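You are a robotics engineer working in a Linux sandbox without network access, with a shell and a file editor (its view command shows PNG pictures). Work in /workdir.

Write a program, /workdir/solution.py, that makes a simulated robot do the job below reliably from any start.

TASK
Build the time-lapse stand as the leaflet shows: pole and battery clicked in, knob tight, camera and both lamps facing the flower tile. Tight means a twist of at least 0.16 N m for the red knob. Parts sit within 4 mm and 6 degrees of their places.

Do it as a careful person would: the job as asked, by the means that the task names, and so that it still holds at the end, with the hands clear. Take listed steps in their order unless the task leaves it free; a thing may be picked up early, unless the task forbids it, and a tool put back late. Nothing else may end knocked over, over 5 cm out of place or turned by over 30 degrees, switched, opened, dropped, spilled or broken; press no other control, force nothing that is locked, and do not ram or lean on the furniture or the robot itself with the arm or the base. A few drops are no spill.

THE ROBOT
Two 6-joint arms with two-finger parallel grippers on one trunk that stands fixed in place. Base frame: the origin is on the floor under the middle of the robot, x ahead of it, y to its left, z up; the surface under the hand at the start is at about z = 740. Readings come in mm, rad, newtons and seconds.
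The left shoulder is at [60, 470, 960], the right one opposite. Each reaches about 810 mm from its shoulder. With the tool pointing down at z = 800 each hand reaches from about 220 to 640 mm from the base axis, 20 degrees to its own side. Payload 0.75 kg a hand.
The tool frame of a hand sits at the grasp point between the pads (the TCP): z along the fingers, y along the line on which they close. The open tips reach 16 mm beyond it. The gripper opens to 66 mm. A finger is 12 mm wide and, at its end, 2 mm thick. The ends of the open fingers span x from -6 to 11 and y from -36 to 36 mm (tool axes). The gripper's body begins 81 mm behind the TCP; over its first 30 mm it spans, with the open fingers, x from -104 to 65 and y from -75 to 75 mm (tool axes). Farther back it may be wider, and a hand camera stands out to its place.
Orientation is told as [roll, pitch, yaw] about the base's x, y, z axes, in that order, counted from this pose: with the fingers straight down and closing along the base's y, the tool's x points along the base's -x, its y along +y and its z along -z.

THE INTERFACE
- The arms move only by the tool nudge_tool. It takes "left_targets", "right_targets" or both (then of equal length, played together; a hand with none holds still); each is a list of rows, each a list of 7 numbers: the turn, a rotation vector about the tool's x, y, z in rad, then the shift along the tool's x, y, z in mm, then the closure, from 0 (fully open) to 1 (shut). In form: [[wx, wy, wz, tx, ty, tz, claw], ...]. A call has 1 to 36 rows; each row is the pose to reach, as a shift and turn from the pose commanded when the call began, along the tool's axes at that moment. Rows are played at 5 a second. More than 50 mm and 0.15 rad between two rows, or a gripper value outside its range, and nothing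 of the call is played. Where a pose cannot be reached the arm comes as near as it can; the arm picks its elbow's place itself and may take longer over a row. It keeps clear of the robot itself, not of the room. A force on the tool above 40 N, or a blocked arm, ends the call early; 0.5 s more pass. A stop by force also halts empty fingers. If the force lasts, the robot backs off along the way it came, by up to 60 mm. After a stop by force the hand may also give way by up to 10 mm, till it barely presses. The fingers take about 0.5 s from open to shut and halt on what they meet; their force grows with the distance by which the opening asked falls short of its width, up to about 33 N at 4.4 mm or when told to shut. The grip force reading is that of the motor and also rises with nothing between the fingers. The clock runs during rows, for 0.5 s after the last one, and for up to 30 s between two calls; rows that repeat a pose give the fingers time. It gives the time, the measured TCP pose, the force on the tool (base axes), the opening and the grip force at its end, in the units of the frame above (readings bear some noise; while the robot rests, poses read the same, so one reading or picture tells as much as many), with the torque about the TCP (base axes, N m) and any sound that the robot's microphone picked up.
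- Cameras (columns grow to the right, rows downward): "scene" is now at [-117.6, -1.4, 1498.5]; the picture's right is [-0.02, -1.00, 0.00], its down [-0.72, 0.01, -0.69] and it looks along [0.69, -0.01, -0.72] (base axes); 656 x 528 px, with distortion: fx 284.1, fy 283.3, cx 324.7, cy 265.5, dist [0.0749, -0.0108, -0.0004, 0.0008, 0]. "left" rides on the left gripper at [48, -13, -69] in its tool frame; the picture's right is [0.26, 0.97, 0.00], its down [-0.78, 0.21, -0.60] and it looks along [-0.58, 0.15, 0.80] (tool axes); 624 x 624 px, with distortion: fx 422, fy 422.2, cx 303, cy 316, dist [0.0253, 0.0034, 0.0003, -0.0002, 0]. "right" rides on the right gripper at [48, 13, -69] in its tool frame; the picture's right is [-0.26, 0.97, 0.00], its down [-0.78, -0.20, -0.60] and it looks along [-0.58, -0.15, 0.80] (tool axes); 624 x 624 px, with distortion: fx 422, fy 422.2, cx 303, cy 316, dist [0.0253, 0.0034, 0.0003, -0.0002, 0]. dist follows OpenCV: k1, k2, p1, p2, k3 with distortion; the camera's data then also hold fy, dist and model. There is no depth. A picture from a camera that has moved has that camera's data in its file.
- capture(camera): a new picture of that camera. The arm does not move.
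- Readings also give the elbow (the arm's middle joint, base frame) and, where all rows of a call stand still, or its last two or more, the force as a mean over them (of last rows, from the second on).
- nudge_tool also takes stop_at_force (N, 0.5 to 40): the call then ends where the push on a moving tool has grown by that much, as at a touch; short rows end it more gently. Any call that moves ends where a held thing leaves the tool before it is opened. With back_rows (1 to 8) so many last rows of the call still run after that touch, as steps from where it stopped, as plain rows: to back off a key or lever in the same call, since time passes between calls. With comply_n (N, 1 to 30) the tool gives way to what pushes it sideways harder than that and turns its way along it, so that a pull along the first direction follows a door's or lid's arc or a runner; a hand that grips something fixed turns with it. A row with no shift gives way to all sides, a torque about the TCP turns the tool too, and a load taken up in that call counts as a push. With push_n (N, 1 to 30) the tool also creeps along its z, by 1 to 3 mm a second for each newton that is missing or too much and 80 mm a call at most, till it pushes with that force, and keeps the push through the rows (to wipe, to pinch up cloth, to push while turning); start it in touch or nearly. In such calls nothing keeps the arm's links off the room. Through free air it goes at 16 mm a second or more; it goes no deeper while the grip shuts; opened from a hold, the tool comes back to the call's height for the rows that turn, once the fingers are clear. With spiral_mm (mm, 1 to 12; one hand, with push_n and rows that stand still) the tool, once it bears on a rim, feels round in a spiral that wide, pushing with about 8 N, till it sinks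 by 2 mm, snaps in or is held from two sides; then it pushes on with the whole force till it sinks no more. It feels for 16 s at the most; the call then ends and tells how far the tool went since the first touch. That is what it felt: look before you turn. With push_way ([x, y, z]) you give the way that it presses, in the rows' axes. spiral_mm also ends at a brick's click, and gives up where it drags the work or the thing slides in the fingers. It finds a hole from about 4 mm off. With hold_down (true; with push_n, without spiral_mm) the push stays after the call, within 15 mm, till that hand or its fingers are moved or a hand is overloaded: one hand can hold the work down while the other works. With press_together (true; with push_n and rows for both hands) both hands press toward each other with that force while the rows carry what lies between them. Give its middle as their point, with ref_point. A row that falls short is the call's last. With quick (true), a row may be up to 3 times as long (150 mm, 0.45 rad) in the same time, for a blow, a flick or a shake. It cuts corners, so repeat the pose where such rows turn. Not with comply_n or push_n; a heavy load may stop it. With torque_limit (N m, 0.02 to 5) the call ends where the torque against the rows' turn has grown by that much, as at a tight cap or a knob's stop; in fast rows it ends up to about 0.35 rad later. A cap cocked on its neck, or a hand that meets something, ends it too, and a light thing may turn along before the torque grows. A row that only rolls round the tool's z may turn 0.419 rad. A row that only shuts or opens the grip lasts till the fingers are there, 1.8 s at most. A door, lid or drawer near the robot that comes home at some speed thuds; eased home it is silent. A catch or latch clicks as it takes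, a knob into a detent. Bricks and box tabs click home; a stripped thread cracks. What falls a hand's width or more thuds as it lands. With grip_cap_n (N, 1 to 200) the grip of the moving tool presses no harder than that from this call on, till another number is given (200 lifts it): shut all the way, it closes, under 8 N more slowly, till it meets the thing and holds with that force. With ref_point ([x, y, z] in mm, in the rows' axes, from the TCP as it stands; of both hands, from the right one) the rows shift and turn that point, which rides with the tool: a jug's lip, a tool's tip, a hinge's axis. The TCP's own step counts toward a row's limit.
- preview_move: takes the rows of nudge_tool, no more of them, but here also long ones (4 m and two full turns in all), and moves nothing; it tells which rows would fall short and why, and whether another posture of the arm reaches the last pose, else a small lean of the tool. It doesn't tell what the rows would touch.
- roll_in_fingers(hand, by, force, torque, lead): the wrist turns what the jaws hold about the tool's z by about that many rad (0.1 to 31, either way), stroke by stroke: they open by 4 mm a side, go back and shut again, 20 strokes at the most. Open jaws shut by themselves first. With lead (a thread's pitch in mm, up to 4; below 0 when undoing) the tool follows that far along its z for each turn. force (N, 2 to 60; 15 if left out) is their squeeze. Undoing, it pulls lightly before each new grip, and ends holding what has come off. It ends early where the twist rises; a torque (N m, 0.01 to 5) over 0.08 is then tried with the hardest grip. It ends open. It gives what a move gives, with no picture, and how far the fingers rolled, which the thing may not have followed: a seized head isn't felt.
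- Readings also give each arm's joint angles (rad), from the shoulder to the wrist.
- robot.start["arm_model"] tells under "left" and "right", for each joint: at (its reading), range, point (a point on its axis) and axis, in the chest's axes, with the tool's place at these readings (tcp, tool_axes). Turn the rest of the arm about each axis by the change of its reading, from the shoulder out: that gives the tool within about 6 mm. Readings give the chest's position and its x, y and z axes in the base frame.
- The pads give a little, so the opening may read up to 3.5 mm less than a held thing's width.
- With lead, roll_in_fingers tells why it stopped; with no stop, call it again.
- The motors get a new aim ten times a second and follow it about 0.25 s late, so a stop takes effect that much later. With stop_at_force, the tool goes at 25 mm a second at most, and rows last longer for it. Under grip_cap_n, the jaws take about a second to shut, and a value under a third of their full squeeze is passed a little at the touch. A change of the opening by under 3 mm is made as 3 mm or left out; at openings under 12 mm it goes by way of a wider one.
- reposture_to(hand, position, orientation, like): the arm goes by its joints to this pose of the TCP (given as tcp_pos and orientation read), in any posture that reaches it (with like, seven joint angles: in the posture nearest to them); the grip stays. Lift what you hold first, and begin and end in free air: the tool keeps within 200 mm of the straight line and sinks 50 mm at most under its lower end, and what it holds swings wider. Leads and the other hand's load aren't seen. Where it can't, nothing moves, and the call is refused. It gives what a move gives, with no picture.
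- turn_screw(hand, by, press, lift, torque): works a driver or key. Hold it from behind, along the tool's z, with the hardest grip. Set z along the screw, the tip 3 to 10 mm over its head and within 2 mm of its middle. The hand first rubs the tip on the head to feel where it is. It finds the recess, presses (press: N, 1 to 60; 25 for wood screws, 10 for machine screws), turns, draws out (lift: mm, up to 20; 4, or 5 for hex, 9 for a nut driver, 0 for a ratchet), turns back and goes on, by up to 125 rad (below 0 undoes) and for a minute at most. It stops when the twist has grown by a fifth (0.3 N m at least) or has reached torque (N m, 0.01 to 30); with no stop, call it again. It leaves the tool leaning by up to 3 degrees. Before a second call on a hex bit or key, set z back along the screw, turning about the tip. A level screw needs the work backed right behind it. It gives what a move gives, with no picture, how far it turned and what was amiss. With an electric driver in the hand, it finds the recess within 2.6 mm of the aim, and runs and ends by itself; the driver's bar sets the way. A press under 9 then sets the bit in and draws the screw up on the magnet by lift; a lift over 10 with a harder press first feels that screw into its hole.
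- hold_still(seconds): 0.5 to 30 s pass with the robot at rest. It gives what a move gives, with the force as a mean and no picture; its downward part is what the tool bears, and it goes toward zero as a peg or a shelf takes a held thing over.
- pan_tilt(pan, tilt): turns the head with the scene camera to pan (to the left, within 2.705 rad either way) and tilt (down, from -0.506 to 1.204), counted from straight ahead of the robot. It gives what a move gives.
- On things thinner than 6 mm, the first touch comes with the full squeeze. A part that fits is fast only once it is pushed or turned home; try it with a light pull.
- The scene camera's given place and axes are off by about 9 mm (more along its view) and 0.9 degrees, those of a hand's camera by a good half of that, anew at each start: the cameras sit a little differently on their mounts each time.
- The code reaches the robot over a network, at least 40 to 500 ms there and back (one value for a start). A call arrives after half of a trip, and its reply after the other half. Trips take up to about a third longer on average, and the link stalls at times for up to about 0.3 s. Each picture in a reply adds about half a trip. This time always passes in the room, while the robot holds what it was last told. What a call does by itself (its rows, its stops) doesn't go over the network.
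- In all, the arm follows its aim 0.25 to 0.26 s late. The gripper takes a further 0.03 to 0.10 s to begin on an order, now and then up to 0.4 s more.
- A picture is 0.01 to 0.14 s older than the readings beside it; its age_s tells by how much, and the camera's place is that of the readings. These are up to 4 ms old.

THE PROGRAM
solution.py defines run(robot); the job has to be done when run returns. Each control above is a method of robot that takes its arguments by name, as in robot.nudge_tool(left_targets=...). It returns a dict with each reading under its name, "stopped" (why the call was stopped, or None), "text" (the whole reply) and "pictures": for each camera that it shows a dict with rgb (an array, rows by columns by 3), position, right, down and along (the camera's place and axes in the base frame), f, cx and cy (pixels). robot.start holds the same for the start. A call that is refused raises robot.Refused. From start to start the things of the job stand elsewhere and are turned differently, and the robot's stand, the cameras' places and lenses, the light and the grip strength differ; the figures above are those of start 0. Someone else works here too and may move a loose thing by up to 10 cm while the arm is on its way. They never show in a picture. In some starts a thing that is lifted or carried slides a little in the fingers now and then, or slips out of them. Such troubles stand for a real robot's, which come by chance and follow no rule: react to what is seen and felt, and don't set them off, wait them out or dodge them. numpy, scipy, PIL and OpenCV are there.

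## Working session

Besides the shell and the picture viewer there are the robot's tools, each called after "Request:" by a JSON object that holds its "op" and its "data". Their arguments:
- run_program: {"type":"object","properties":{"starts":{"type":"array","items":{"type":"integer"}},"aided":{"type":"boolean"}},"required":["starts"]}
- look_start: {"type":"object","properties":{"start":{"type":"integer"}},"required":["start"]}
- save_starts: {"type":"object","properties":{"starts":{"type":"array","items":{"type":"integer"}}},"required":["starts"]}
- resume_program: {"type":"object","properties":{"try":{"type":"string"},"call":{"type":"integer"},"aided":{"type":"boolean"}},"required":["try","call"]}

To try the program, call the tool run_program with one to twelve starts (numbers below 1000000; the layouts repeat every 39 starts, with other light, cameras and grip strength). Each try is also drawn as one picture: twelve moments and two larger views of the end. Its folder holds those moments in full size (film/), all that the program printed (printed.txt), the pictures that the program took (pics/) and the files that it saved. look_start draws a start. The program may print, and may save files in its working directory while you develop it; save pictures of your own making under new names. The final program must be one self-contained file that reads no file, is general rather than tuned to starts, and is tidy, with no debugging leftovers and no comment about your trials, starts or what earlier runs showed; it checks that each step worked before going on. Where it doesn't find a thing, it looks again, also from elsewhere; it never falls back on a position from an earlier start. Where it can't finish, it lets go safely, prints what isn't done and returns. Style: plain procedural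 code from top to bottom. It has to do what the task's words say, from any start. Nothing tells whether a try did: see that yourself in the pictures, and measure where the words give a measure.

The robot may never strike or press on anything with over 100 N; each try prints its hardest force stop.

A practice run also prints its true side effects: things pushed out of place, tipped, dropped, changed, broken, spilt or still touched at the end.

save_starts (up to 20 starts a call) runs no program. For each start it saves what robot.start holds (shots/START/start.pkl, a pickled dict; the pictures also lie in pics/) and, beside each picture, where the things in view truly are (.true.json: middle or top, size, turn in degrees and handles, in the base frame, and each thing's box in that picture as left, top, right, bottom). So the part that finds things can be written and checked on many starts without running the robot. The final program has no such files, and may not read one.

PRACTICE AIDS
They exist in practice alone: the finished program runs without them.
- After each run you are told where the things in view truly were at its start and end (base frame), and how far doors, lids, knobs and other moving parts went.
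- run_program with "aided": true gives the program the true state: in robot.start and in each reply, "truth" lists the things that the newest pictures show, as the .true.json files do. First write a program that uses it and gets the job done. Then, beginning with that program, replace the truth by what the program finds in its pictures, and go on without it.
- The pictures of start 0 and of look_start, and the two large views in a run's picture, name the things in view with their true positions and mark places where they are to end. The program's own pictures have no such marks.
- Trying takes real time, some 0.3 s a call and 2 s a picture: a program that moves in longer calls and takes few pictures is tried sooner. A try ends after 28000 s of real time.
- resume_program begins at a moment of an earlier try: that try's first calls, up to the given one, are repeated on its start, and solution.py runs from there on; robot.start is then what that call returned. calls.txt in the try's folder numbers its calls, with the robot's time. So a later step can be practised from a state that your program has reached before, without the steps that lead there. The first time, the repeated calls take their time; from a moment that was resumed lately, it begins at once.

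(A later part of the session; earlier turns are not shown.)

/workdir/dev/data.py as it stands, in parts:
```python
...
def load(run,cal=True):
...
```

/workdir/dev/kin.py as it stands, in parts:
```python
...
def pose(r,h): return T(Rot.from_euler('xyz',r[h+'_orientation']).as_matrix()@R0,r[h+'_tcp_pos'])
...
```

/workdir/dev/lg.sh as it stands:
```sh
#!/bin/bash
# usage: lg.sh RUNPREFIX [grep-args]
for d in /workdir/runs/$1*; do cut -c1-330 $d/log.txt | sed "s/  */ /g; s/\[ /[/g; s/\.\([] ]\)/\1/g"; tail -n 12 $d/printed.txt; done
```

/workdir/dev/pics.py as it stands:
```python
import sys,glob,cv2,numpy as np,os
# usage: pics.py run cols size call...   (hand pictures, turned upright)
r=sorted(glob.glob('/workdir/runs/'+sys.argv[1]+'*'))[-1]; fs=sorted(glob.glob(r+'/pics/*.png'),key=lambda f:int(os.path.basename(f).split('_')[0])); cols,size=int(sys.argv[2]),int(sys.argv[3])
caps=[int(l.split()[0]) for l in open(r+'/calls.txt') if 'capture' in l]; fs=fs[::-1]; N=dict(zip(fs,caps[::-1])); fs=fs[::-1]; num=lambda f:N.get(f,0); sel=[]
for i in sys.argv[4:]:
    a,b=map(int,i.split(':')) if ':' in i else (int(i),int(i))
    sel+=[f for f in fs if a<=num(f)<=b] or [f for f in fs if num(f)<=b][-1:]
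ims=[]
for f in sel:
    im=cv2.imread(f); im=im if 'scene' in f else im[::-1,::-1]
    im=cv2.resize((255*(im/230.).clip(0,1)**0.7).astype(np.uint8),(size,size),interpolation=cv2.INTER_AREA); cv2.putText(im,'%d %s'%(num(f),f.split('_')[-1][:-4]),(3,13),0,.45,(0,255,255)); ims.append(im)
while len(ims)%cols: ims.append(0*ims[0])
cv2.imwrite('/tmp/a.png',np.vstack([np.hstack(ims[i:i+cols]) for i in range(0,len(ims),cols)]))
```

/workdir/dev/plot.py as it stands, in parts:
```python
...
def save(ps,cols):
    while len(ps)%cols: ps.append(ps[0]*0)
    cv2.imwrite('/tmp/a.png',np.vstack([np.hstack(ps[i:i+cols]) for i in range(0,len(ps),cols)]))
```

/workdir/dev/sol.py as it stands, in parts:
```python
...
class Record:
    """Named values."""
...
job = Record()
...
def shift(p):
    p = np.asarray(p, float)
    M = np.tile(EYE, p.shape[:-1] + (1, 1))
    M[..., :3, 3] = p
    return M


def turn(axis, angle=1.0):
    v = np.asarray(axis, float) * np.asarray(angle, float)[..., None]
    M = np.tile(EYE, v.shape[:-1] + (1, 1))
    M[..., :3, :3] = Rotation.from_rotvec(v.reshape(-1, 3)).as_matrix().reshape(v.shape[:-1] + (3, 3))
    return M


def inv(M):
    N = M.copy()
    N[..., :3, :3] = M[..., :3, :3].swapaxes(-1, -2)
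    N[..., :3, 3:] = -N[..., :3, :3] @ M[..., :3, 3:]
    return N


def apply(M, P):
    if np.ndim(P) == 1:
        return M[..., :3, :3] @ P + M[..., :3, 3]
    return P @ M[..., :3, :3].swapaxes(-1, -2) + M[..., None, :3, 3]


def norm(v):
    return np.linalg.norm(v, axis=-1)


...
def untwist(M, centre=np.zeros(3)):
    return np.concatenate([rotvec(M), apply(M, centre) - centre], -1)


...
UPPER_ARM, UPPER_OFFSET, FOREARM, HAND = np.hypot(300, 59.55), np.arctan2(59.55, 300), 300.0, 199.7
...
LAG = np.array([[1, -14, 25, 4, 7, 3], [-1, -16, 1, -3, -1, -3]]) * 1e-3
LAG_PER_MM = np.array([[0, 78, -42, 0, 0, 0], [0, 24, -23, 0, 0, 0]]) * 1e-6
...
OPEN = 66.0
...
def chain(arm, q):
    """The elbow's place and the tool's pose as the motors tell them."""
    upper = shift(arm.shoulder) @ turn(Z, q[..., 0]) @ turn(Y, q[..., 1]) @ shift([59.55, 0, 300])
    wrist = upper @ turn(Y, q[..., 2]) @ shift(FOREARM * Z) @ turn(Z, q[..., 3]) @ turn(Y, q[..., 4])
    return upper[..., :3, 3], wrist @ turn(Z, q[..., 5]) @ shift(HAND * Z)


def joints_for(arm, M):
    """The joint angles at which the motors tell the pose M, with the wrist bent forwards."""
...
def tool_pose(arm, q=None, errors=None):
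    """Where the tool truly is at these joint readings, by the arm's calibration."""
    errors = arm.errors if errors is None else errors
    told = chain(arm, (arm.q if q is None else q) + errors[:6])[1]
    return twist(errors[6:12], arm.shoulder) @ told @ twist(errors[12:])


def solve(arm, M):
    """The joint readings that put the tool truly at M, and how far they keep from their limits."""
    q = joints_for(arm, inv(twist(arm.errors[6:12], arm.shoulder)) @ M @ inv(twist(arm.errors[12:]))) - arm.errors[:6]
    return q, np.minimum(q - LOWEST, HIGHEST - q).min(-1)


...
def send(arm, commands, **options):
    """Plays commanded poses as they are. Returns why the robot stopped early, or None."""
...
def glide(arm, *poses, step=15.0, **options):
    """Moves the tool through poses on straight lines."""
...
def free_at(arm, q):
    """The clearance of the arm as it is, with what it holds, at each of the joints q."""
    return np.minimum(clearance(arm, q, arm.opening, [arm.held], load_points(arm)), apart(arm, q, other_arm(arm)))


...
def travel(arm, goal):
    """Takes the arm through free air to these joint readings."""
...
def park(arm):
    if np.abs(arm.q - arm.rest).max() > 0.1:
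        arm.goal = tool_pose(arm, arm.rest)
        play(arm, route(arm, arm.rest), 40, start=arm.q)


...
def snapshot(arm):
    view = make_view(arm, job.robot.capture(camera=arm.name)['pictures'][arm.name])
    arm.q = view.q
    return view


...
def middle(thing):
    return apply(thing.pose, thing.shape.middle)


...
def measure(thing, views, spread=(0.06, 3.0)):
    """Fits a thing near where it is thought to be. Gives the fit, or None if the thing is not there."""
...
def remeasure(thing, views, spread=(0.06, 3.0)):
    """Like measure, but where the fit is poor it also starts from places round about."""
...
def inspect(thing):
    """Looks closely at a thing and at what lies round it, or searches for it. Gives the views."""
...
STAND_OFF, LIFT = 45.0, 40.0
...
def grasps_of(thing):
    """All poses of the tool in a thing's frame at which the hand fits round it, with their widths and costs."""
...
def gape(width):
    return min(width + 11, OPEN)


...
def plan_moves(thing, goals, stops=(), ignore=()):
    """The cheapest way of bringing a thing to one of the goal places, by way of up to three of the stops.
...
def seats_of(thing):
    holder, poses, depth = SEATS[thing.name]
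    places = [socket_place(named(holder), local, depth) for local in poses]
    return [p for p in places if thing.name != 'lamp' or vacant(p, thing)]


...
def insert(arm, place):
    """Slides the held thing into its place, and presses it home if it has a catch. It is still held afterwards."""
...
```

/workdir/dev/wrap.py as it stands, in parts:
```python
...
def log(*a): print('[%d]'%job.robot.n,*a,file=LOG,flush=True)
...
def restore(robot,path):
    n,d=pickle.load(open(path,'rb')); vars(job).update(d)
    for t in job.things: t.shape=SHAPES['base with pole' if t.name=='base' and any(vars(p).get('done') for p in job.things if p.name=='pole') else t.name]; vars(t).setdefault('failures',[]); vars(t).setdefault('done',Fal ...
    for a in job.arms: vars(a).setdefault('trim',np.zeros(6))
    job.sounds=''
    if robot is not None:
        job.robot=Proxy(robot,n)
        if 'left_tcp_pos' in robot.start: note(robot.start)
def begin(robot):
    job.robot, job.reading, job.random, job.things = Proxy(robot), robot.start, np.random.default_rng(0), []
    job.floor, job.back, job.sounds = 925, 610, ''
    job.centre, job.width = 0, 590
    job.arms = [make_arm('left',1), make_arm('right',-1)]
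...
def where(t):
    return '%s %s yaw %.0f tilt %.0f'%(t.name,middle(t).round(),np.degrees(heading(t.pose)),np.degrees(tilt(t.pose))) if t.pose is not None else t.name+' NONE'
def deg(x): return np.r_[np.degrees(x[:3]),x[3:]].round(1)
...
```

View /tmp/a.png

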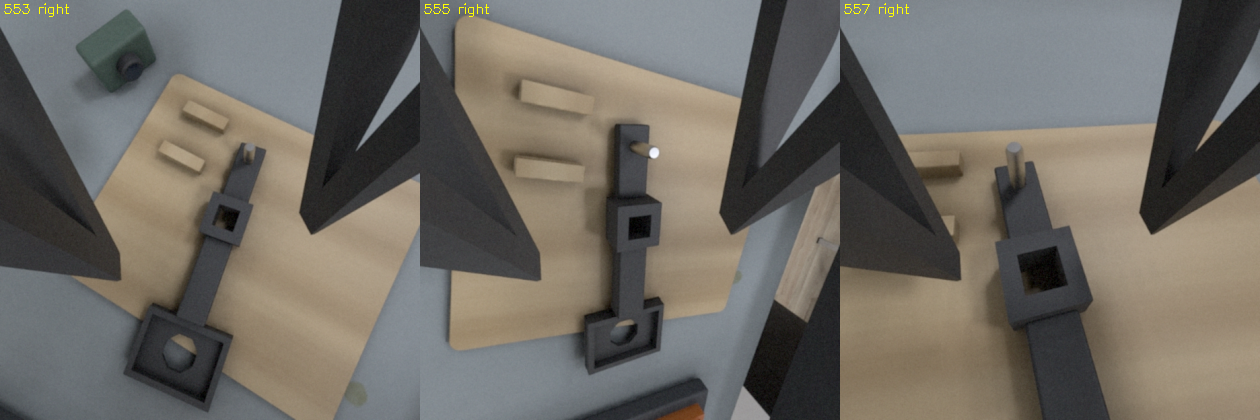

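```bash
cd /workdir; cat > solution.py <<'EOF'
import sys; sys.path.insert(0,'/workdir/dev')
from wrap import *
def run(robot):
    restore(robot,'/workdir/runs/046_start22/ck_150.pkl')
    t=min([t for t in job.things if t.name=='lamp'],key=lambda t:norm(middle(t)[:2]-(444,146)))
    inspect(t); m=plan_moves(t,seats_of(t))[1][0]; arm=m.arm
    grasps=grasps_of(t); G,width=grasps.poses[m.grasp],grasps.widths[m.grasp]; log(width,G)
    travel(arm, solve(arm, t.pose @ G @ shift(-STAND_OFF * Z))[0])
    result = remeasure(t, [snapshot(arm)], (0.04, 2.0)); seen=result.parts[0].pose
    M=seen@G; arm.claw=1-gape(width)/OPEN
    for d in (34,28,22,16,10):
        glide(arm,M@shift(-d*Z)); v=snapshot(arm); r=measure(t,[v])
        log(d,arm.opening,arm.force,deg(untwist(inv(M@shift(-d*Z))@tool_pose(arm))),r and deg(untwist(inv(M)@r.parts[0].pose@G)))
    glide(arm,M@shift(-60*Z))
    for c in (0.1,0.2,0.3,0.4,0.5,0.6,0.7,0.8):
        arm.claw=c; send(arm,arm.command[None]); log(c,arm.opening,66*(1-c))
EOF
```

```text
(no output)
```

Request:
{"op": "resume_program", "data": {"try": "046_start22", "call": 150}}

```text
start 22: the program ran to its end; ended at 360 s after 26 calls; force stops 0; side effects: none; picture: runs/047_start22/film.png
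truly, at the start (base frame, mm): stand base middle [485.0, -90.0, 763.0], turned 173.0 degrees; flower tile middle [392.0, -412.0, 754.0], turned -29.0 degrees; camera boom middle [470.0, -281.0, 765.0], turned -83.0 degrees; counterweight middle [447.0, 80.0, 750.0], turned 32.0 degrees; little camera middle [587.0, -361.0, 765.0], turned -166.0 degrees; little lamp middle [514.0, 200.0, 755.0], turned -66.0 degrees; little lamp middle [446.0, 150.0, 800.0], turned -90.0 degrees; orange battery middle [448.0, 245.0, 764.0], turned -90.0 degrees; square pole middle [528.0, 245.0, 833.0], turned -90.0 degrees; red knob middle [391.0, 88.0, 754.0], turned -119.0 degrees; pole and lamp board middle [458.0, 200.0, 750.0], turned -90.0 degrees; boom and camera board middle [473.0, -333.0, 748.0], turned -83.0 degrees
truly, at the end (base frame, mm): stand base middle [390.0, -81.0, 763.0], turned -172.0 degrees; flower tile middle [385.0, -42.0, 768.0], turned -172.0 degrees; camera boom middle [470.0, -281.0, 765.0], turned -83.0 degrees; counterweight middle [447.0, 80.0, 750.0], turned 32.0 degrees; little camera middle [587.0, -361.0, 765.0], turned -166.0 degrees; little lamp middle [514.0, 200.0, 755.0], turned -66.0 degrees; little lamp middle [440.0, 150.0, 800.0], turned -90.0 degrees; orange battery middle [322.0, -156.0, 779.0], turned -172.0 degrees; square pole middle [528.0, 245.0, 833.0], turned -90.0 degrees; red knob middle [391.0, 88.0, 754.0], turned -119.0 degrees; pole and lamp board middle [458.0, 200.0, 750.0], turned -90.0 degrees; boom and camera board middle [473.0, -333.0, 748.0], turned -83.0 degrees; camera stand leaflet middle [797.0, -82.0, 873.0], turned -78.0 degrees
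```

```bash
cd /workdir; dev/lg.sh 047;  python dev/pics.py 047 3 420 156:200
```

```text
[154] 13.7 [[-0.92 0 -0.38 6.3 ]
 [-0.16 0.9 0.39 -13.23]
 [0.35 0.43 -0.84 98.92]
 [0 0 0 1 ]]
[159] 34 24.4 [0.7 -1.2 2.6] [0.8 0.6 0.6 -0.8 -6.2 7.5] [0.6 0.5 0.3 -0.9 0.4 1.1]
[161] 28 24.4 [-0.7 -1.9 6.4] [0.6 0.2 0.7 -2.4 -6 3.3] [1 0.9 0.8 -1.7 1.5 1 ]
[163] 22 24.8 [-0.1 -3.2 11.1] [-0.3 -0.1 0.5 -3.2 -3.2 -1.1] [2.2 0.6 1.7 -1.5 4.2 0.9]
[165] 16 25.2 [0.2 -5 15.8] [-1.1 -0.6 0.3 -4.5 -0.8 -6.3] [4 1.6 2.3 -2.9 6.9 1.4]
[167] 10 25.4 [-0.3 -6.1 18.2] [-1.6 -0.9 0.3 -5.4 0.2 -11.8] None
[169] 0.1 59.4 59.4
[170] 0.2 52.4 52.800000000000004
[171] 0.3 46.4 46.199999999999996
[172] 0.4 39.4 39.6
[173] 0.5 33.4 33.0
[174] 0.6 26.4 26.400000000000002
[175] 0.7 19.4 19.800000000000004
[176] 0.8 13.4 13.199999999999998
```

View /tmp/a.png

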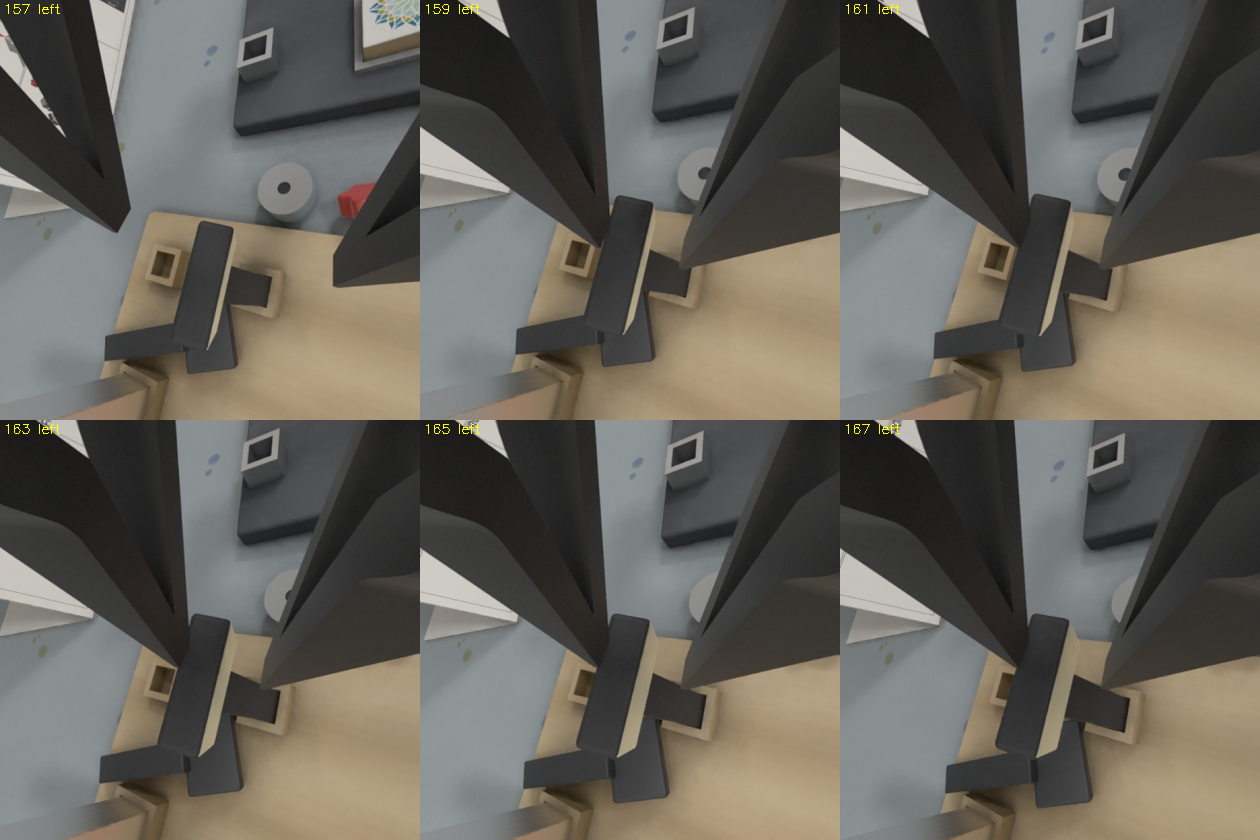

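```bash
cd /workdir; cat dev/fric3.py; sed -n 1,30p dev/fric2.py; ls runs | tr '\n' ' '
```

```text
import sys,glob; sys.path.insert(0,'/workdir/dev')
from sol import *
np.set_printoptions(precision=2,suppress=True,linewidth=180)
A=np.load('/workdir/runs/033_start7/fr.npy')
arm=Record(shoulder=np.zeros(3)); kind,q0,c,q,W=A[:,1],A[:,2:8],A[:,8:14],A[:,14:20],A[:,20:26]
def jac(q):
    T=chain(arm,q)[1]; return untwist(chain(arm,q+1e-5*np.eye(6))[1]@inv(T),T[:3,3])/1e-5
J=np.array([jac(x) for x in q]); J[:,:,3:]/=1000
way=np.sign(q-q0)*(np.abs(q-q0)>0.003); ok=(kind==0)&(np.abs(way).min(1)>0); print(ok.sum())
rw=norm(apply(chain(arm,q)[1],-HAND*Z)[:,:2])/1000
print(np.c_[way,W][ok][:14])
def tau(x): return way*(x[:6]+x[6:12]*(rw[:,None]-.45))+x[12:18]+x[18:24]*(rw[:,None]-.45)
def H(name,t,lam):
    Jw,Jv=J[:,:,:3],J[:,:,3:]
    if name=='pinv':
        f=lambda Jx: np.linalg.solve(Jx.transpose(0,2,1)@Jx+lam**2*np.eye(3),np.einsum('nij,ni->nj',Jx,t)[...,None])[...,0]
        return np.c_[f(Jv),f(Jw)]
    if name=='full':
        w=np.linalg.solve(J.transpose(0,2,1)@J+lam**2*np.eye(6),np.einsum('nij,ni->nj',J,t)[...,None])[...,0]; return np.c_[w[:,3:],w[:,:3]]
for name in('pinv','full'):
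    r=least_squares(lambda x:((H(name,tau(x),x[24])-W)[ok]*[1,1,1,0,0,0]).ravel(),np.r_[np.ones(6),np.zeros(18),0.02])
    print(name,(H(name,tau(r.x),r.x[24])-W)[ok].std(0),W[ok].std(0)); print(r.x[:24].reshape(4,6),r.x[24])
print()
T=chain(arm,q)[1]; wr=apply(T,-HAND*Z)
Jc=J[:,:3,3:]+np.cross(J[:,:3,:3],((wr-T[:,:3,3])/1000)[:,None])
t_tcp=np.einsum('nij,nj->ni',J[:,:3,3:],W[:,:3]); t_wr=np.einsum('nij,nj->ni',Jc,W[:,:3]); t_m=np.einsum('nij,nj->ni',J[:,3:,:3],W[:,3:])
t_full=np.einsum('nij,nj->ni',J[:,:3,:3],W[:,3:])
for name,t in(('tcp',np.c_[t_tcp,t_m]),('wrist',np.c_[t_wr,t_m]),('wrist+m',np.c_[t_wr+t_full,t_m])):
  print(name)
  for j in range(6):
    o=''
    for w in(-1,1):
        i=way[:,j]*w>0; F=np.c_[rw*0+1,rw-.45][i]; k=np.linalg.lstsq(F,t[i,j],rcond=None)[0]; o+='  %+d %s res %.3f'%(w,k,(t[i,j]-F@k).std())
    print(j,o)
print('----')
tau=-np.c_[t_wr,t_m]; J[:,:,3:]*=1000
def res(x):
    ct=q+tau*x[:6]*1e-3+x[6:12]*1e-3+np.outer(rw-.45,np.r_[0,x[12:14],0,0,0])*1e-3; e=np.einsum('nij,ni->nj',J,ct-c); return (e*[100,100,100,2,2,2]).ravel()
r=least_squares(res,np.r_[1e6/STIFFNESS,np.zeros(8)]); x=r.x; print('K',1e3/x[:6],'off',x[6:])
e=res(x).reshape(-1,6)/[.1,.1,.1,2,2,2]; print('aim err std',e.std(0),'max rot',np.percentile(norm(e[:,:3]),[50,90,99]),'pos',np.percentile(norm(e[:,3:]),[50,90,99]))
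for k in(1,2,3): i=np.flatnonzero(kind==k); print('change',k,(e[i]-e[i-1]).std(0))
d=(q-c)*1e3
print(np.c_[d,tau,(q-q0)*1e3][8:24].round(1))
import sys,glob; sys.path.insert(0,'/workdir/dev')
from sol import *
np.set_printoptions(precision=2,suppress=True,linewidth=180)
A=np.load(sorted(glob.glob('/workdir/runs/*/fr.npy'))[-1])
arm=Record(shoulder=np.zeros(3)); kind,q0,c,q,W=A[:,1],A[:,2:8],A[:,8:14],A[:,14:20],A[:,20:26]
def jac(q):
    T=chain(arm,q)[1]; return untwist(chain(arm,q+1e-5*np.eye(6))[1]@inv(T),T[:3,3])/1e-5
J=np.array([jac(x) for x in q]); tau=-np.einsum('nij,nj->ni',J,np.c_[W[:,3:]*1e3,W[:,:3]])/1e3
# fit K (and offsets) so that the aim's position error is least
def res(x):
    ct=q+tau*x[:6]*1e-3+x[6:]*1e-3; e=np.einsum('nij,ni->nj',J,ct-c); return (e*[200,200,200,2,2,2]).ravel()
r=least_squares(res,np.r_[1e6/STIFFNESS,np.zeros(6)]); x=r.x; print('K',1e3/x[:6],'off',x[6:])
e=res(x).reshape(-1,6)/[.2,.2,.2,2,2,2]; print('aim err std',e.std(0),'max rot',np.percentile(norm(e[:,:3]),[50,90,99]),'pos',np.percentile(norm(e[:,3:]),[50,90,99]))
for k in(1,2,3): i=np.flatnonzero(kind==k); print('change',k,(e[i]-e[i-1]).std(0))
print(e[:16])
rw=norm(apply(chain(arm,q)[1],-HAND*Z)[:,:2])/1000
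for j in range(6):
    for w in(-1,1):
        i=(q-q0)[:,j]*w>0.003; F=np.c_[rw*0+1,rw-.45][i]; k=np.linalg.lstsq(F,tau[i,j],rcond=None)[0]; print(j,w,i.sum(),k,'res',(tau[i,j]-F@k).std().round(2),'=mrad',((tau[i,j]-F@k).std()*x[j]).round(1),'by kind',np.array([np.mean((tau[i,j]-F@k)[kind[i]==m]) for m in range(4)]))
003_start5 004_start0 005_start30 006_start16 006_start30 007_start30 008_start16 008_start19 008_start21 009_start0 010_start0 011_start0 012_start12 013_start0 013_start1 013_start10 013_start11 013_start13 013_start15 013_start17 013_start3 013_start5 013_start7 013_start8 013_start9 014_start20 014_start21 014_start22 014_start23 014_start25 014_start26 014_start29 014_start32 014_start33 014_start36 014_start37 014_start38 015_start0 015_start1 015_start7 016_start0 017_start0 018_start0 019_start0 020_start0 021_start0 022_start0 023_start0 024_start0 025_start0 026_start0 027_start0 028_start0 029_start7 030_start0 031_start0 032_start0 033_start7 034_start0 035_start0 036_start0 037_start0 038_start0 039_start0 040_start22 041_start1 042_start1 043_start1 044_start1 045_start1 046_start0 046_start13 046_start22 046_start5 047_start22 
```

```bash
cd /workdir; cat > solution.py <<'EOF'
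import sys; sys.path.insert(0,'/workdir/dev')
from wrap import *
def run(robot):
    begin(robot); R=job.random=np.random.default_rng(int(abs(robot.start['left_tcp_pos'][0])*10)); out=[]
    for arm in job.arms: park(arm)
    for a,arm in enumerate(job.arms):
        n=0
        while n<9:
            M=shift([R.uniform(280,560),arm.side*R.uniform(-60,400),R.uniform(975,1000)])@turn(Z,R.uniform(-3,3))@turn(Y,np.pi+R.uniform(0,0.9))@turn(Z,R.uniform(-3,3))
            q,m=solve(arm,M)
            if m<0.12 or abs(q[3])>1.5 or free_at(arm,q[None])[0]<25: continue
            n+=1; q0=arm.q; travel(arm,q); out.append(np.r_[a,0,q0,joints_for(arm,arm.command),arm.q])
            c=joints_for(arm,arm.command); s=R.choice([-1,1],6)
            for k,d in enumerate((0.035,0.003,0.0015,-0.05,-0.003,0.045),1):
                q0=arm.q; c=c+s*d; send(arm,chain(arm,c)[1][None]); out.append(np.r_[a,k,q0,c,arm.q])
            arm.way=np.zeros(6)
        park(arm)
    np.save('fr.npy',out)
EOF
```

```text
(no output)
```

Request:
{"op": "run_program", "data": {"starts": [22,13,5,0]}}

```text
start 22: the program crashed; ended at 22 s after 14 calls; force stops 0; side effects: none; picture: runs/048_start22/film.png
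truly, at the start (base frame, mm): stand base middle [485.0, -90.0, 763.0], turned 173.0 degrees; flower tile middle [392.0, -412.0, 754.0], turned -29.0 degrees; camera boom middle [470.0, -281.0, 765.0], turned -83.0 degrees; counterweight middle [447.0, 80.0, 750.0], turned 32.0 degrees; little camera middle [587.0, -361.0, 765.0], turned -166.0 degrees; little lamp middle [514.0, 200.0, 755.0], turned -66.0 degrees; little lamp middle [446.0, 150.0, 800.0], turned -90.0 degrees; orange battery middle [448.0, 245.0, 764.0], turned -90.0 degrees; square pole middle [528.0, 245.0, 833.0], turned -90.0 degrees; red knob middle [391.0, 88.0, 754.0], turned -119.0 degrees; pole and lamp board middle [458.0, 200.0, 750.0], turned -90.0 degrees; boom and camera board middle [473.0, -333.0, 748.0], turned -83.0 degrees
truly, at the end (base frame, mm): stand base middle [485.0, -90.0, 763.0], turned 173.0 degrees; flower tile middle [392.0, -412.0, 754.0], turned -29.0 degrees; camera boom middle [470.0, -281.0, 765.0], turned -83.0 degrees; counterweight middle [447.0, 80.0, 750.0], turned 32.0 degrees; little camera middle [587.0, -361.0, 765.0], turned -166.0 degrees; little lamp middle [514.0, 200.0, 755.0], turned -66.0 degrees; little lamp middle [446.0, 150.0, 800.0], turned -90.0 degrees; orange battery middle [448.0, 245.0, 764.0], turned -90.0 degrees; square pole middle [528.0, 245.0, 833.0], turned -90.0 degrees; red knob middle [391.0, 88.0, 754.0], turned -119.0 degrees; pole and lamp board middle [458.0, 200.0, 750.0], turned -90.0 degrees; boom and camera board middle [473.0, -333.0, 748.0], turned -83.0 degrees
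Traceback (most recent call last):
  File "solution.py", line 15, in run
    q0=arm.q; c=c+s*d; send(arm,chain(arm,c)[1][None]); out.append(np.r_[a,k,q0,c,arm.q])
                       ~~~~^^^^^^^^^^^^^^^^^^^^^^^^^^^
  File "/workdir/dev/sol.py", line 363, in send
    note(job.robot.nudge_tool(**{arm.name + '_targets': rows.tolist()}, **options))
         ~~~~~~~~~~~~~~~~~~~~^^^^^^^^^^^^^^^^^^^^^^^^^^^^^^^^^^^^^^^^^^^^^^^^^^^^^
  File "/workdir/dev/wrap.py", line 22, in f
    out=getattr(s.r,k)(**a); s.n+=1
Refused: row 1 steps farther than a row can; nothing moved

start 13: the program crashed; ended at 28 s after 15 calls; force stops 0; side effects: none; picture: runs/048_start13/film.png
truly, at the start (base frame, mm): stand base middle [592.0, 24.0, 763.0], turned 4.0 degrees; flower tile middle [420.0, -273.0, 754.0], turned -64.0 degrees; camera boom middle [531.0, -168.0, 765.0], turned -91.0 degrees; counterweight middle [457.0, 370.0, 756.0], turned -83.0 degrees; little camera middle [628.0, -296.0, 765.0], turned 102.0 degrees; little lamp middle [585.0, 218.0, 752.0], turned 56.0 degrees; little lamp middle [542.0, 285.0, 800.0], turned -83.0 degrees; orange battery middle [531.0, 380.0, 764.0], turned -83.0 degrees; square pole middle [611.0, 390.0, 833.0], turned -83.0 degrees; red knob middle [500.0, 178.0, 752.0], turned 66.0 degrees; boom and camera board middle [527.0, -220.0, 748.0], turned -91.0 degrees; pole and lamp board middle [547.0, 336.0, 750.0], turned -83.0 degrees
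truly, at the end (base frame, mm): stand base middle [592.0, 24.0, 763.0], turned 4.0 degrees; flower tile middle [420.0, -273.0, 754.0], turned -64.0 degrees; camera boom middle [531.0, -168.0, 765.0], turned -91.0 degrees; counterweight middle [457.0, 370.0, 756.0], turned -83.0 degrees; little camera middle [628.0, -296.0, 765.0], turned 102.0 degrees; little lamp middle [585.0, 218.0, 752.0], turned 56.0 degrees; little lamp middle [542.0, 285.0, 800.0], turned -83.0 degrees; orange battery middle [531.0, 380.0, 764.0], turned -83.0 degrees; square pole middle [611.0, 390.0, 833.0], turned -83.0 degrees; red knob middle [500.0, 178.0, 752.0], turned 66.0 degrees; pole and lamp board middle [547.0, 336.0, 750.0], turned -83.0 degrees; camera stand leaflet middle [848.0, 54.0, 873.0], turned -90.0 degrees
Traceback (most recent call last):
  File "solution.py", line 15, in run
    q0=arm.q; c=c+s*d; send(arm,chain(arm,c)[1][None]); out.append(np.r_[a,k,q0,c,arm.q])
                       ~~~~^^^^^^^^^^^^^^^^^^^^^^^^^^^
  File "/workdir/dev/sol.py", line 363, in send
    note(job.robot.nudge_tool(**{arm.name + '_targets': rows.tolist()}, **options))
         ~~~~~~~~~~~~~~~~~~~~^^^^^^^^^^^^^^^^^^^^^^^^^^^^^^^^^^^^^^^^^^^^^^^^^^^^^
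  File "/workdir/dev/wrap.py", line 22, in f
    out=getattr(s.r,k)(**a); s.n+=1
Refused: row 1 steps farther than a row can; nothing moved

start 5: the program crashed; ended at 19 s after 14 calls; force stops 0; side effects: none; picture: runs/048_start5/film.png
truly, at the start (base frame, mm): stand base middle [473.0, -13.0, 763.0], turned 176.0 degrees; flower tile middle [288.0, -328.0, 754.0], turned 95.0 degrees; camera boom middle [408.0, -253.0, 765.0], turned -170.0 degrees; counterweight middle [343.0, 320.0, 756.0], turned -65.0 degrees; little camera middle [566.0, -363.0, 760.0], turned 69.0 degrees; little lamp middle [428.0, 344.0, 752.0], turned -43.0 degrees; little lamp middle [396.0, 200.0, 800.0], turned -90.0 degrees; orange battery middle [344.0, 260.0, 759.0], turned 9.0 degrees; square pole middle [478.0, 295.0, 833.0], turned -90.0 degrees; red knob middle [331.0, 183.0, 758.0], turned 78.0 degrees; boom and camera board middle [403.0, -285.0, 748.0], turned -88.0 degrees; pole and lamp board middle [408.0, 250.0, 750.0], turned -90.0 degrees
truly, at the end (base frame, mm): stand base middle [473.0, -13.0, 763.0], turned 176.0 degrees; flower tile middle [288.0, -328.0, 754.0], turned 95.0 degrees; camera boom middle [408.0, -253.0, 765.0], turned -170.0 degrees; counterweight middle [343.0, 320.0, 756.0], turned -65.0 degrees; little camera middle [566.0, -363.0, 760.0], turned 69.0 degrees; little lamp middle [428.0, 344.0, 752.0], turned -43.0 degrees; little lamp middle [396.0, 200.0, 800.0], turned -90.0 degrees; orange battery middle [344.0, 260.0, 759.0], turned 9.0 degrees; square pole middle [478.0, 295.0, 833.0], turned -90.0 degrees; red knob middle [331.0, 183.0, 758.0], turned 78.0 degrees; pole and lamp board middle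 [408.0, 250.0, 750.0], turned -90.0 degrees; camera stand leaflet middle [743.0, 109.0, 873.0], turned -87.0 degrees; boom and camera board middle [403.0, -285.0, 748.0], turned -88.0 degrees
Traceback (most recent call last):
  File "solution.py", line 15, in run
    q0=arm.q; c=c+s*d; send(arm,chain(arm,c)[1][None]); out.append(np.r_[a,k,q0,c,arm.q])
                       ~~~~^^^^^^^^^^^^^^^^^^^^^^^^^^^
  File "/workdir/dev/sol.py", line 363, in send
    note(job.robot.nudge_tool(**{arm.name + '_targets': rows.tolist()}, **options))
         ~~~~~~~~~~~~~~~~~~~~^^^^^^^^^^^^^^^^^^^^^^^^^^^^^^^^^^^^^^^^^^^^^^^^^^^^^
  File "/workdir/dev/wrap.py", line 22, in f
    out=getattr(s.r,k)(**a); s.n+=1
Refused: row 1 steps farther than a row can; nothing moved

start 0: the program crashed; ended at 24 s after 14 calls; force stops 0; side effects: none; picture: runs/048_start0/film.png
truly, at the start (base frame, mm): stand base middle [415.0, -11.0, 763.0], turned -89.0 degrees; flower tile middle [305.0, -213.0, 754.0], turned -110.0 degrees; camera boom middle [479.0, -193.0, 765.0], turned -86.0 degrees; counterweight middle [321.0, 266.0, 756.0], turned 87.0 degrees; little camera middle [682.0, -246.0, 758.0], turned 0.0 degrees; little lamp middle [439.0, 257.0, 764.0], turned 67.0 degrees; little lamp middle [440.0, 167.0, 755.0], turned 89.0 degrees; orange battery middle [389.0, 260.0, 759.0], turned -155.0 degrees; square pole middle [490.0, 299.0, 833.0], turned -95.0 degrees; red knob middle [345.0, 175.0, 758.0], turned 26.0 degrees; pole and lamp board middle [416.0, 259.0, 750.0], turned -94.0 degrees; boom and camera board middle [408.0, -265.0, 748.0], turned -90.0 degrees; camera stand leaflet middle [746.0, 109.0, 873.0], turned -108.0 degrees
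truly, at the end (base frame, mm): stand base middle [415.0, -11.0, 763.0], turned -89.0 degrees; flower tile middle [305.0, -213.0, 754.0], turned -110.0 degrees; camera boom middle [479.0, -193.0, 765.0], turned -86.0 degrees; counterweight middle [321.0, 266.0, 756.0], turned 87.0 degrees; little camera middle [682.0, -246.0, 758.0], turned 0.0 degrees; little lamp middle [439.0, 257.0, 764.0], turned 67.0 degrees; little lamp middle [440.0, 167.0, 755.0], turned 89.0 degrees; orange battery middle [389.0, 260.0, 759.0], turned -155.0 degrees; square pole middle [490.0, 299.0, 833.0], turned -95.0 degrees; red knob middle [345.0, 175.0, 758.0], turned 26.0 degrees; pole and lamp board middle [416.0, 259.0, 750.0], turned -94.0 degrees; boom and camera board middle [408.0, -265.0, 748.0], turned -90.0 degrees; camera stand leaflet middle [746.0, 109.0, 873.0], turned -108.0 degrees
Traceback (most recent call last):
  File "solution.py", line 15, in run
    q0=arm.q; c=c+s*d; send(arm,chain(arm,c)[1][None]); out.append(np.r_[a,k,q0,c,arm.q])
                       ~~~~^^^^^^^^^^^^^^^^^^^^^^^^^^^
  File "/workdir/dev/sol.py", line 363, in send
    note(job.robot.nudge_tool(**{arm.name + '_targets': rows.tolist()}, **options))
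         ~~~~~~~~~~~~~~~~~~~~^^^^^^^^^^^^^^^^^^^^^^^^^^^^^^^^^^^^^^^^^^^^^^^^^^^^^
  File "/workdir/dev/wrap.py", line 22, in f
    out=getattr(s.r,k)(**a); s.n+=1
Refused: row 1 steps farther than a row can; nothing moved
```

```bash
cd /workdir; cat > dev/fric4.py <<'EOF'
import sys,glob; sys.path.insert(0,'/workdir/dev')
from sol import *
np.set_printoptions(precision=1,suppress=True,linewidth=180)
arm=Record(shoulder=np.zeros(3))
for f in sorted(glob.glob('/workdir/runs/048*/fr.npy')):
  B=np.load(f)
  for a in (0,1):
    A=B[B[:,0]==a]; kind,q0,c,q=A[:,1],A[:,2:8],A[:,8:14],A[:,14:20]
    rw=norm(apply(chain(arm,q)[1],-HAND*Z)[:,:2])[:,None]
    print(f.split('/')[-2],a)
    for i,w in enumerate((-1,1)):
        res=(q-c-LAG[i]-rw*LAG_PER_MM[i])*1e3; m=((q-q0)*w>0.003)&np.isin(kind,(1,4,6))[:,None]; r=np.where(m,res,np.nan)
        r0=np.where(((q-q0)*w>0.03)&(kind==0)[:,None],res,np.nan)
        print('  ',w,'mean',np.nanmean(r,0),'sd',np.nanstd(r,0),'| travel',np.nanmean(r0,0))
    for k,d in ((2,3),(3,1.5),(5,3)):
        i=np.flatnonzero(kind==k); g=(q-q0)[i]/(c[i]-c[i-1]); print('   gain',k,np.round(g.mean(0)*100),np.round(g.std(0)*100))
EOF
python dev/fric4.py 2>&1 | head -50
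```

```text
(no output)
```

```bash
cd /workdir; sed -i 's|q0=arm.q; c=c+s\*d; send(arm,chain(arm,c)\[1\]\[None\]);|q0=arm.q; c=c+s*d; send(arm,chain(arm,np.linspace(c-s*d,c,4 if abs(d)>.01 else 2)[1:])[1]);|' solution.py; sed -i 's/048\*/049*/' dev/fric4.py; grep -n linspace solution.py
```

```text
15:                q0=arm.q; c=c+s*d; send(arm,chain(arm,np.linspace(c-s*d,c,4 if abs(d)>.01 else 2)[1:])[1]); out.append(np.r_[a,k,q0,c,arm.q])
```

Request:
{"op": "run_program", "data": {"starts": [22,13,0]}}

```text
start 22: the program ran to its end; ended at 199 s after 131 calls; force stops 0; side effects: none; picture: runs/049_start22/film.png
truly, at the start (base frame, mm): stand base middle [485.0, -90.0, 763.0], turned 173.0 degrees; flower tile middle [392.0, -412.0, 754.0], turned -29.0 degrees; camera boom middle [470.0, -281.0, 765.0], turned -83.0 degrees; counterweight middle [447.0, 80.0, 750.0], turned 32.0 degrees; little camera middle [587.0, -361.0, 765.0], turned -166.0 degrees; little lamp middle [514.0, 200.0, 755.0], turned -66.0 degrees; little lamp middle [446.0, 150.0, 800.0], turned -90.0 degrees; orange battery middle [448.0, 245.0, 764.0], turned -90.0 degrees; square pole middle [528.0, 245.0, 833.0], turned -90.0 degrees; red knob middle [391.0, 88.0, 754.0], turned -119.0 degrees; pole and lamp board middle [458.0, 200.0, 750.0], turned -90.0 degrees; boom and camera board middle [473.0, -333.0, 748.0], turned -83.0 degrees
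truly, at the end (base frame, mm): stand base middle [485.0, -90.0, 763.0], turned 173.0 degrees; flower tile middle [392.0, -412.0, 754.0], turned -29.0 degrees; camera boom middle [470.0, -281.0, 765.0], turned -83.0 degrees; counterweight middle [447.0, 80.0, 750.0], turned 32.0 degrees; little camera middle [587.0, -361.0, 765.0], turned -166.0 degrees; little lamp middle [514.0, 200.0, 755.0], turned -66.0 degrees; little lamp middle [446.0, 150.0, 800.0], turned -90.0 degrees; orange battery middle [448.0, 245.0, 764.0], turned -90.0 degrees; square pole middle [528.0, 245.0, 833.0], turned -90.0 degrees; red knob middle [391.0, 88.0, 754.0], turned -119.0 degrees; boom and camera board middle [473.0, -333.0, 748.0], turned -83.0 degrees

start 13: the program ran to its end; ended at 221 s after 132 calls; force stops 0; side effects: none; picture: runs/049_start13/film.png
truly, at the start (base frame, mm): stand base middle [592.0, 24.0, 763.0], turned 4.0 degrees; flower tile middle [420.0, -273.0, 754.0], turned -64.0 degrees; camera boom middle [531.0, -168.0, 765.0], turned -91.0 degrees; counterweight middle [457.0, 370.0, 756.0], turned -83.0 degrees; little camera middle [628.0, -296.0, 765.0], turned 102.0 degrees; little lamp middle [585.0, 218.0, 752.0], turned 56.0 degrees; little lamp middle [542.0, 285.0, 800.0], turned -83.0 degrees; orange battery middle [531.0, 380.0, 764.0], turned -83.0 degrees; square pole middle [611.0, 390.0, 833.0], turned -83.0 degrees; red knob middle [500.0, 178.0, 752.0], turned 66.0 degrees; boom and camera board middle [527.0, -220.0, 748.0], turned -91.0 degrees; pole and lamp board middle [547.0, 336.0, 750.0], turned -83.0 degrees
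truly, at the end (base frame, mm): stand base middle [592.0, 24.0, 763.0], turned 4.0 degrees; flower tile middle [420.0, -273.0, 754.0], turned -64.0 degrees; camera boom middle [531.0, -168.0, 765.0], turned -91.0 degrees; counterweight middle [457.0, 370.0, 756.0], turned -83.0 degrees; little camera middle [628.0, -296.0, 765.0], turned 102.0 degrees; little lamp middle [585.0, 218.0, 752.0], turned 56.0 degrees; little lamp middle [542.0, 285.0, 800.0], turned -83.0 degrees; orange battery middle [531.0, 380.0, 764.0], turned -83.0 degrees; square pole middle [611.0, 390.0, 833.0], turned -83.0 degrees; red knob middle [500.0, 178.0, 752.0], turned 66.0 degrees

start 0: the program ran to its end; ended at 233 s after 131 calls; force stops 0; side effects: none; picture: runs/049_start0/film.png
truly, at the start (base frame, mm): stand base middle [415.0, -11.0, 763.0], turned -89.0 degrees; flower tile middle [305.0, -213.0, 754.0], turned -110.0 degrees; camera boom middle [479.0, -193.0, 765.0], turned -86.0 degrees; counterweight middle [321.0, 266.0, 756.0], turned 87.0 degrees; little camera middle [682.0, -246.0, 758.0], turned 0.0 degrees; little lamp middle [439.0, 257.0, 764.0], turned 67.0 degrees; little lamp middle [440.0, 167.0, 755.0], turned 89.0 degrees; orange battery middle [389.0, 260.0, 759.0], turned -155.0 degrees; square pole middle [490.0, 299.0, 833.0], turned -95.0 degrees; red knob middle [345.0, 175.0, 758.0], turned 26.0 degrees; pole and lamp board middle [416.0, 259.0, 750.0], turned -94.0 degrees; boom and camera board middle [408.0, -265.0, 748.0], turned -90.0 degrees; camera stand leaflet middle [746.0, 109.0, 873.0], turned -108.0 degrees
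truly, at the end (base frame, mm): stand base middle [415.0, -11.0, 763.0], turned -89.0 degrees; flower tile middle [305.0, -213.0, 754.0], turned -110.0 degrees; camera boom middle [479.0, -193.0, 765.0], turned -86.0 degrees; counterweight middle [321.0, 266.0, 756.0], turned 87.0 degrees; little camera middle [682.0, -246.0, 758.0], turned 0.0 degrees; little lamp middle [439.0, 257.0, 764.0], turned 67.0 degrees; little lamp middle [440.0, 167.0, 755.0], turned 89.0 degrees; orange battery middle [389.0, 260.0, 759.0], turned -155.0 degrees; square pole middle [490.0, 299.0, 833.0], turned -95.0 degrees; red knob middle [345.0, 175.0, 758.0], turned 26.0 degrees; boom and camera board middle [408.0, -265.0, 748.0], turned -90.0 degrees; pole and lamp board middle [416.0, 259.0, 750.0], turned -94.0 degrees
```

```bash
cd /workdir; python dev/fric4.py 2>&1 | head -50
```

```text
049_start0 0
   -1 mean [ 0.  -1.6  0.5  4.6 -1.3 -3.4] sd [2.1 4.2 6.8 5.  4.7 4.9] | travel [-0.2 -5.9 -1.9 -0.9 -1.2  0.7]
   1 mean [-0.9 -3.1  5.8 -0.9 -3.6  2.1] sd [2.3 4.1 6.  3.4 4.  3.3] | travel [-2.  -1.3  3.4  3.   1.6 -3.2]
   gain 2 [ 93.  81. 151. 159. 155. 149.] [ 31.  96. 145. 103. 178.  92.]
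   gain 3 [ 44. 166. 103. 109. 258. 136.] [ 58. 123. 142. 169. 218.  82.]
   gain 5 [ 43. 127. 198. 195. 203.  60.] [ 54.  78. 171. 102.  94. 130.]
049_start0 1
   -1 mean [-0.6  1.2 -1.9  8.6  2.8 -4.6] sd [ 1.9  6.3 14.4  5.7  8.7  4.5] | travel [ -1.1 -12.8  -1.3   2.8   4.1  -2. ]
   1 mean [-2.7  1.5 -2.3  4.9 -2.2 -4.9] sd [2.1 7.  6.8 5.4 6.9 3.8] | travel [-0.7  0.1 -3.9  5.9  3.9 -1.4]
   gain 2 [ 67. 183. 225. 102. 154.  87.] [ 36. 141. 189.  76. 175.  84.]
   gain 3 [ 82.  94.  26. 134. 142. 116.] [117.  46. 306. 185. 262. 109.]
   gain 5 [ 99. 130. 216. 118. 163. 160.] [ 83.  75. 120. 121. 118. 146.]
049_start13 0
   -1 mean [ 2.3 -0.5 -4.  -5.1 -1.4  3.8] sd [2.9 2.6 4.5 4.8 6.  5.2] | travel [ 1.2 -5.1  0.3 -1.8 -0.3  3.7]
   1 mean [ 2.7  0.8  0.3 -6.3 -1.2  3.2] sd [2.8 2.9 4.  3.8 4.9 5. ] | travel [  2.1  -0.4  -2.4 -10.9   2.1   4.1]
   gain 2 [ 58. 160. 155. 180.  67.  62.] [ 54.  87.  93. 134. 102.  86.]
   gain 3 [125. 128. 129.  81. 154. 220.] [106.  84. 119. 172. 135. 235.]
   gain 5 [ 30.  79. 178.  91. 108. 144.] [ 45.  83. 117.  80. 132. 125.]
049_start13 1
   -1 mean [-2.4  0.9  1.4  6.3 -1.9 -3.5] sd [2.3 2.8 5.7 5.5 6.4 3.6] | travel [-1.7 -1.2 -3.4  8.1 -1.3 -3.7]
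   1 mean [-2.3 -1.3  2.8  7.9 -1.  -3.7] sd [2.2 1.9 2.9 3.1 3.5 3.9] | travel [-2.7 -0.8  4.1  5.1 -0.9 -3.5]
   gain 2 [ 27. 130. 201. 109.  85. 136.] [ 31.  76. 111.  71.  66.  85.]
   gain 3 [131. 186. 148. 127. 102.  74.] [ 74. 105. 175. 132.  84. 148.]
   gain 5 [ 57. 129. 147.  70.  89.  52.] [ 45. 100. 141.  47.  90.  58.]
049_start22 0
   -1 mean [ 1.7 -2.6 -2.3 -1.7 -3.4  2.2] sd [1.7 2.3 4.3 4.2 4.6 4.4] | travel [ 1.  -4.2  1.4 -1.5 -3.9  4.1]
   1 mean [ 0.1 -2.5  2.9 -2.7  0.3  0.7] sd [2.6 2.6 4.5 4.2 4.6 3.7] | travel [ 1.5 -2.6  3.1 -5.4 -0.4 -0.4]
   gain 2 [ 59. 120. 146. 127.  98. 108.] [ 48. 126. 124. 101. 123. 111.]
   gain 3 [153. 105. 164. 182.  40.  51.] [122.  71. 211. 186. 137. 126.]
   gain 5 [ 54. 115. 112. 169. 173. 153.] [ 73.  89.  98. 101.  89. 101.]
049_start22 1
   -1 mean [ 0.   0.   0.3 -1.5 -1.1 -1.5] sd [3.2 3.1 4.2 5.4 3.2 4.5] | travel [-0.3 -0.6  4.9  2.3 -2.5 -0.6]
   1 mean [-1.  -0.8  0.9  1.2 -2.3 -1.1] sd [3.3 2.5 3.2 6.7 3.8 5.7] | travel [-0.6 -3.4  1.7  2.6 -3.2 -4.9]
   gain 2 [102.  98. 100.  92. 186. 176.] [ 62.  72.  83.  99.  69. 107.]
   gain 3 [ 60.  58. 183.  29.  67.  39.] [ 53.  46. 118.  80. 115. 199.]
   gain 5 [ 98. 100. 147.  76. 134. 138.] [ 82.  73.  95.  77. 125. 131.]
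```

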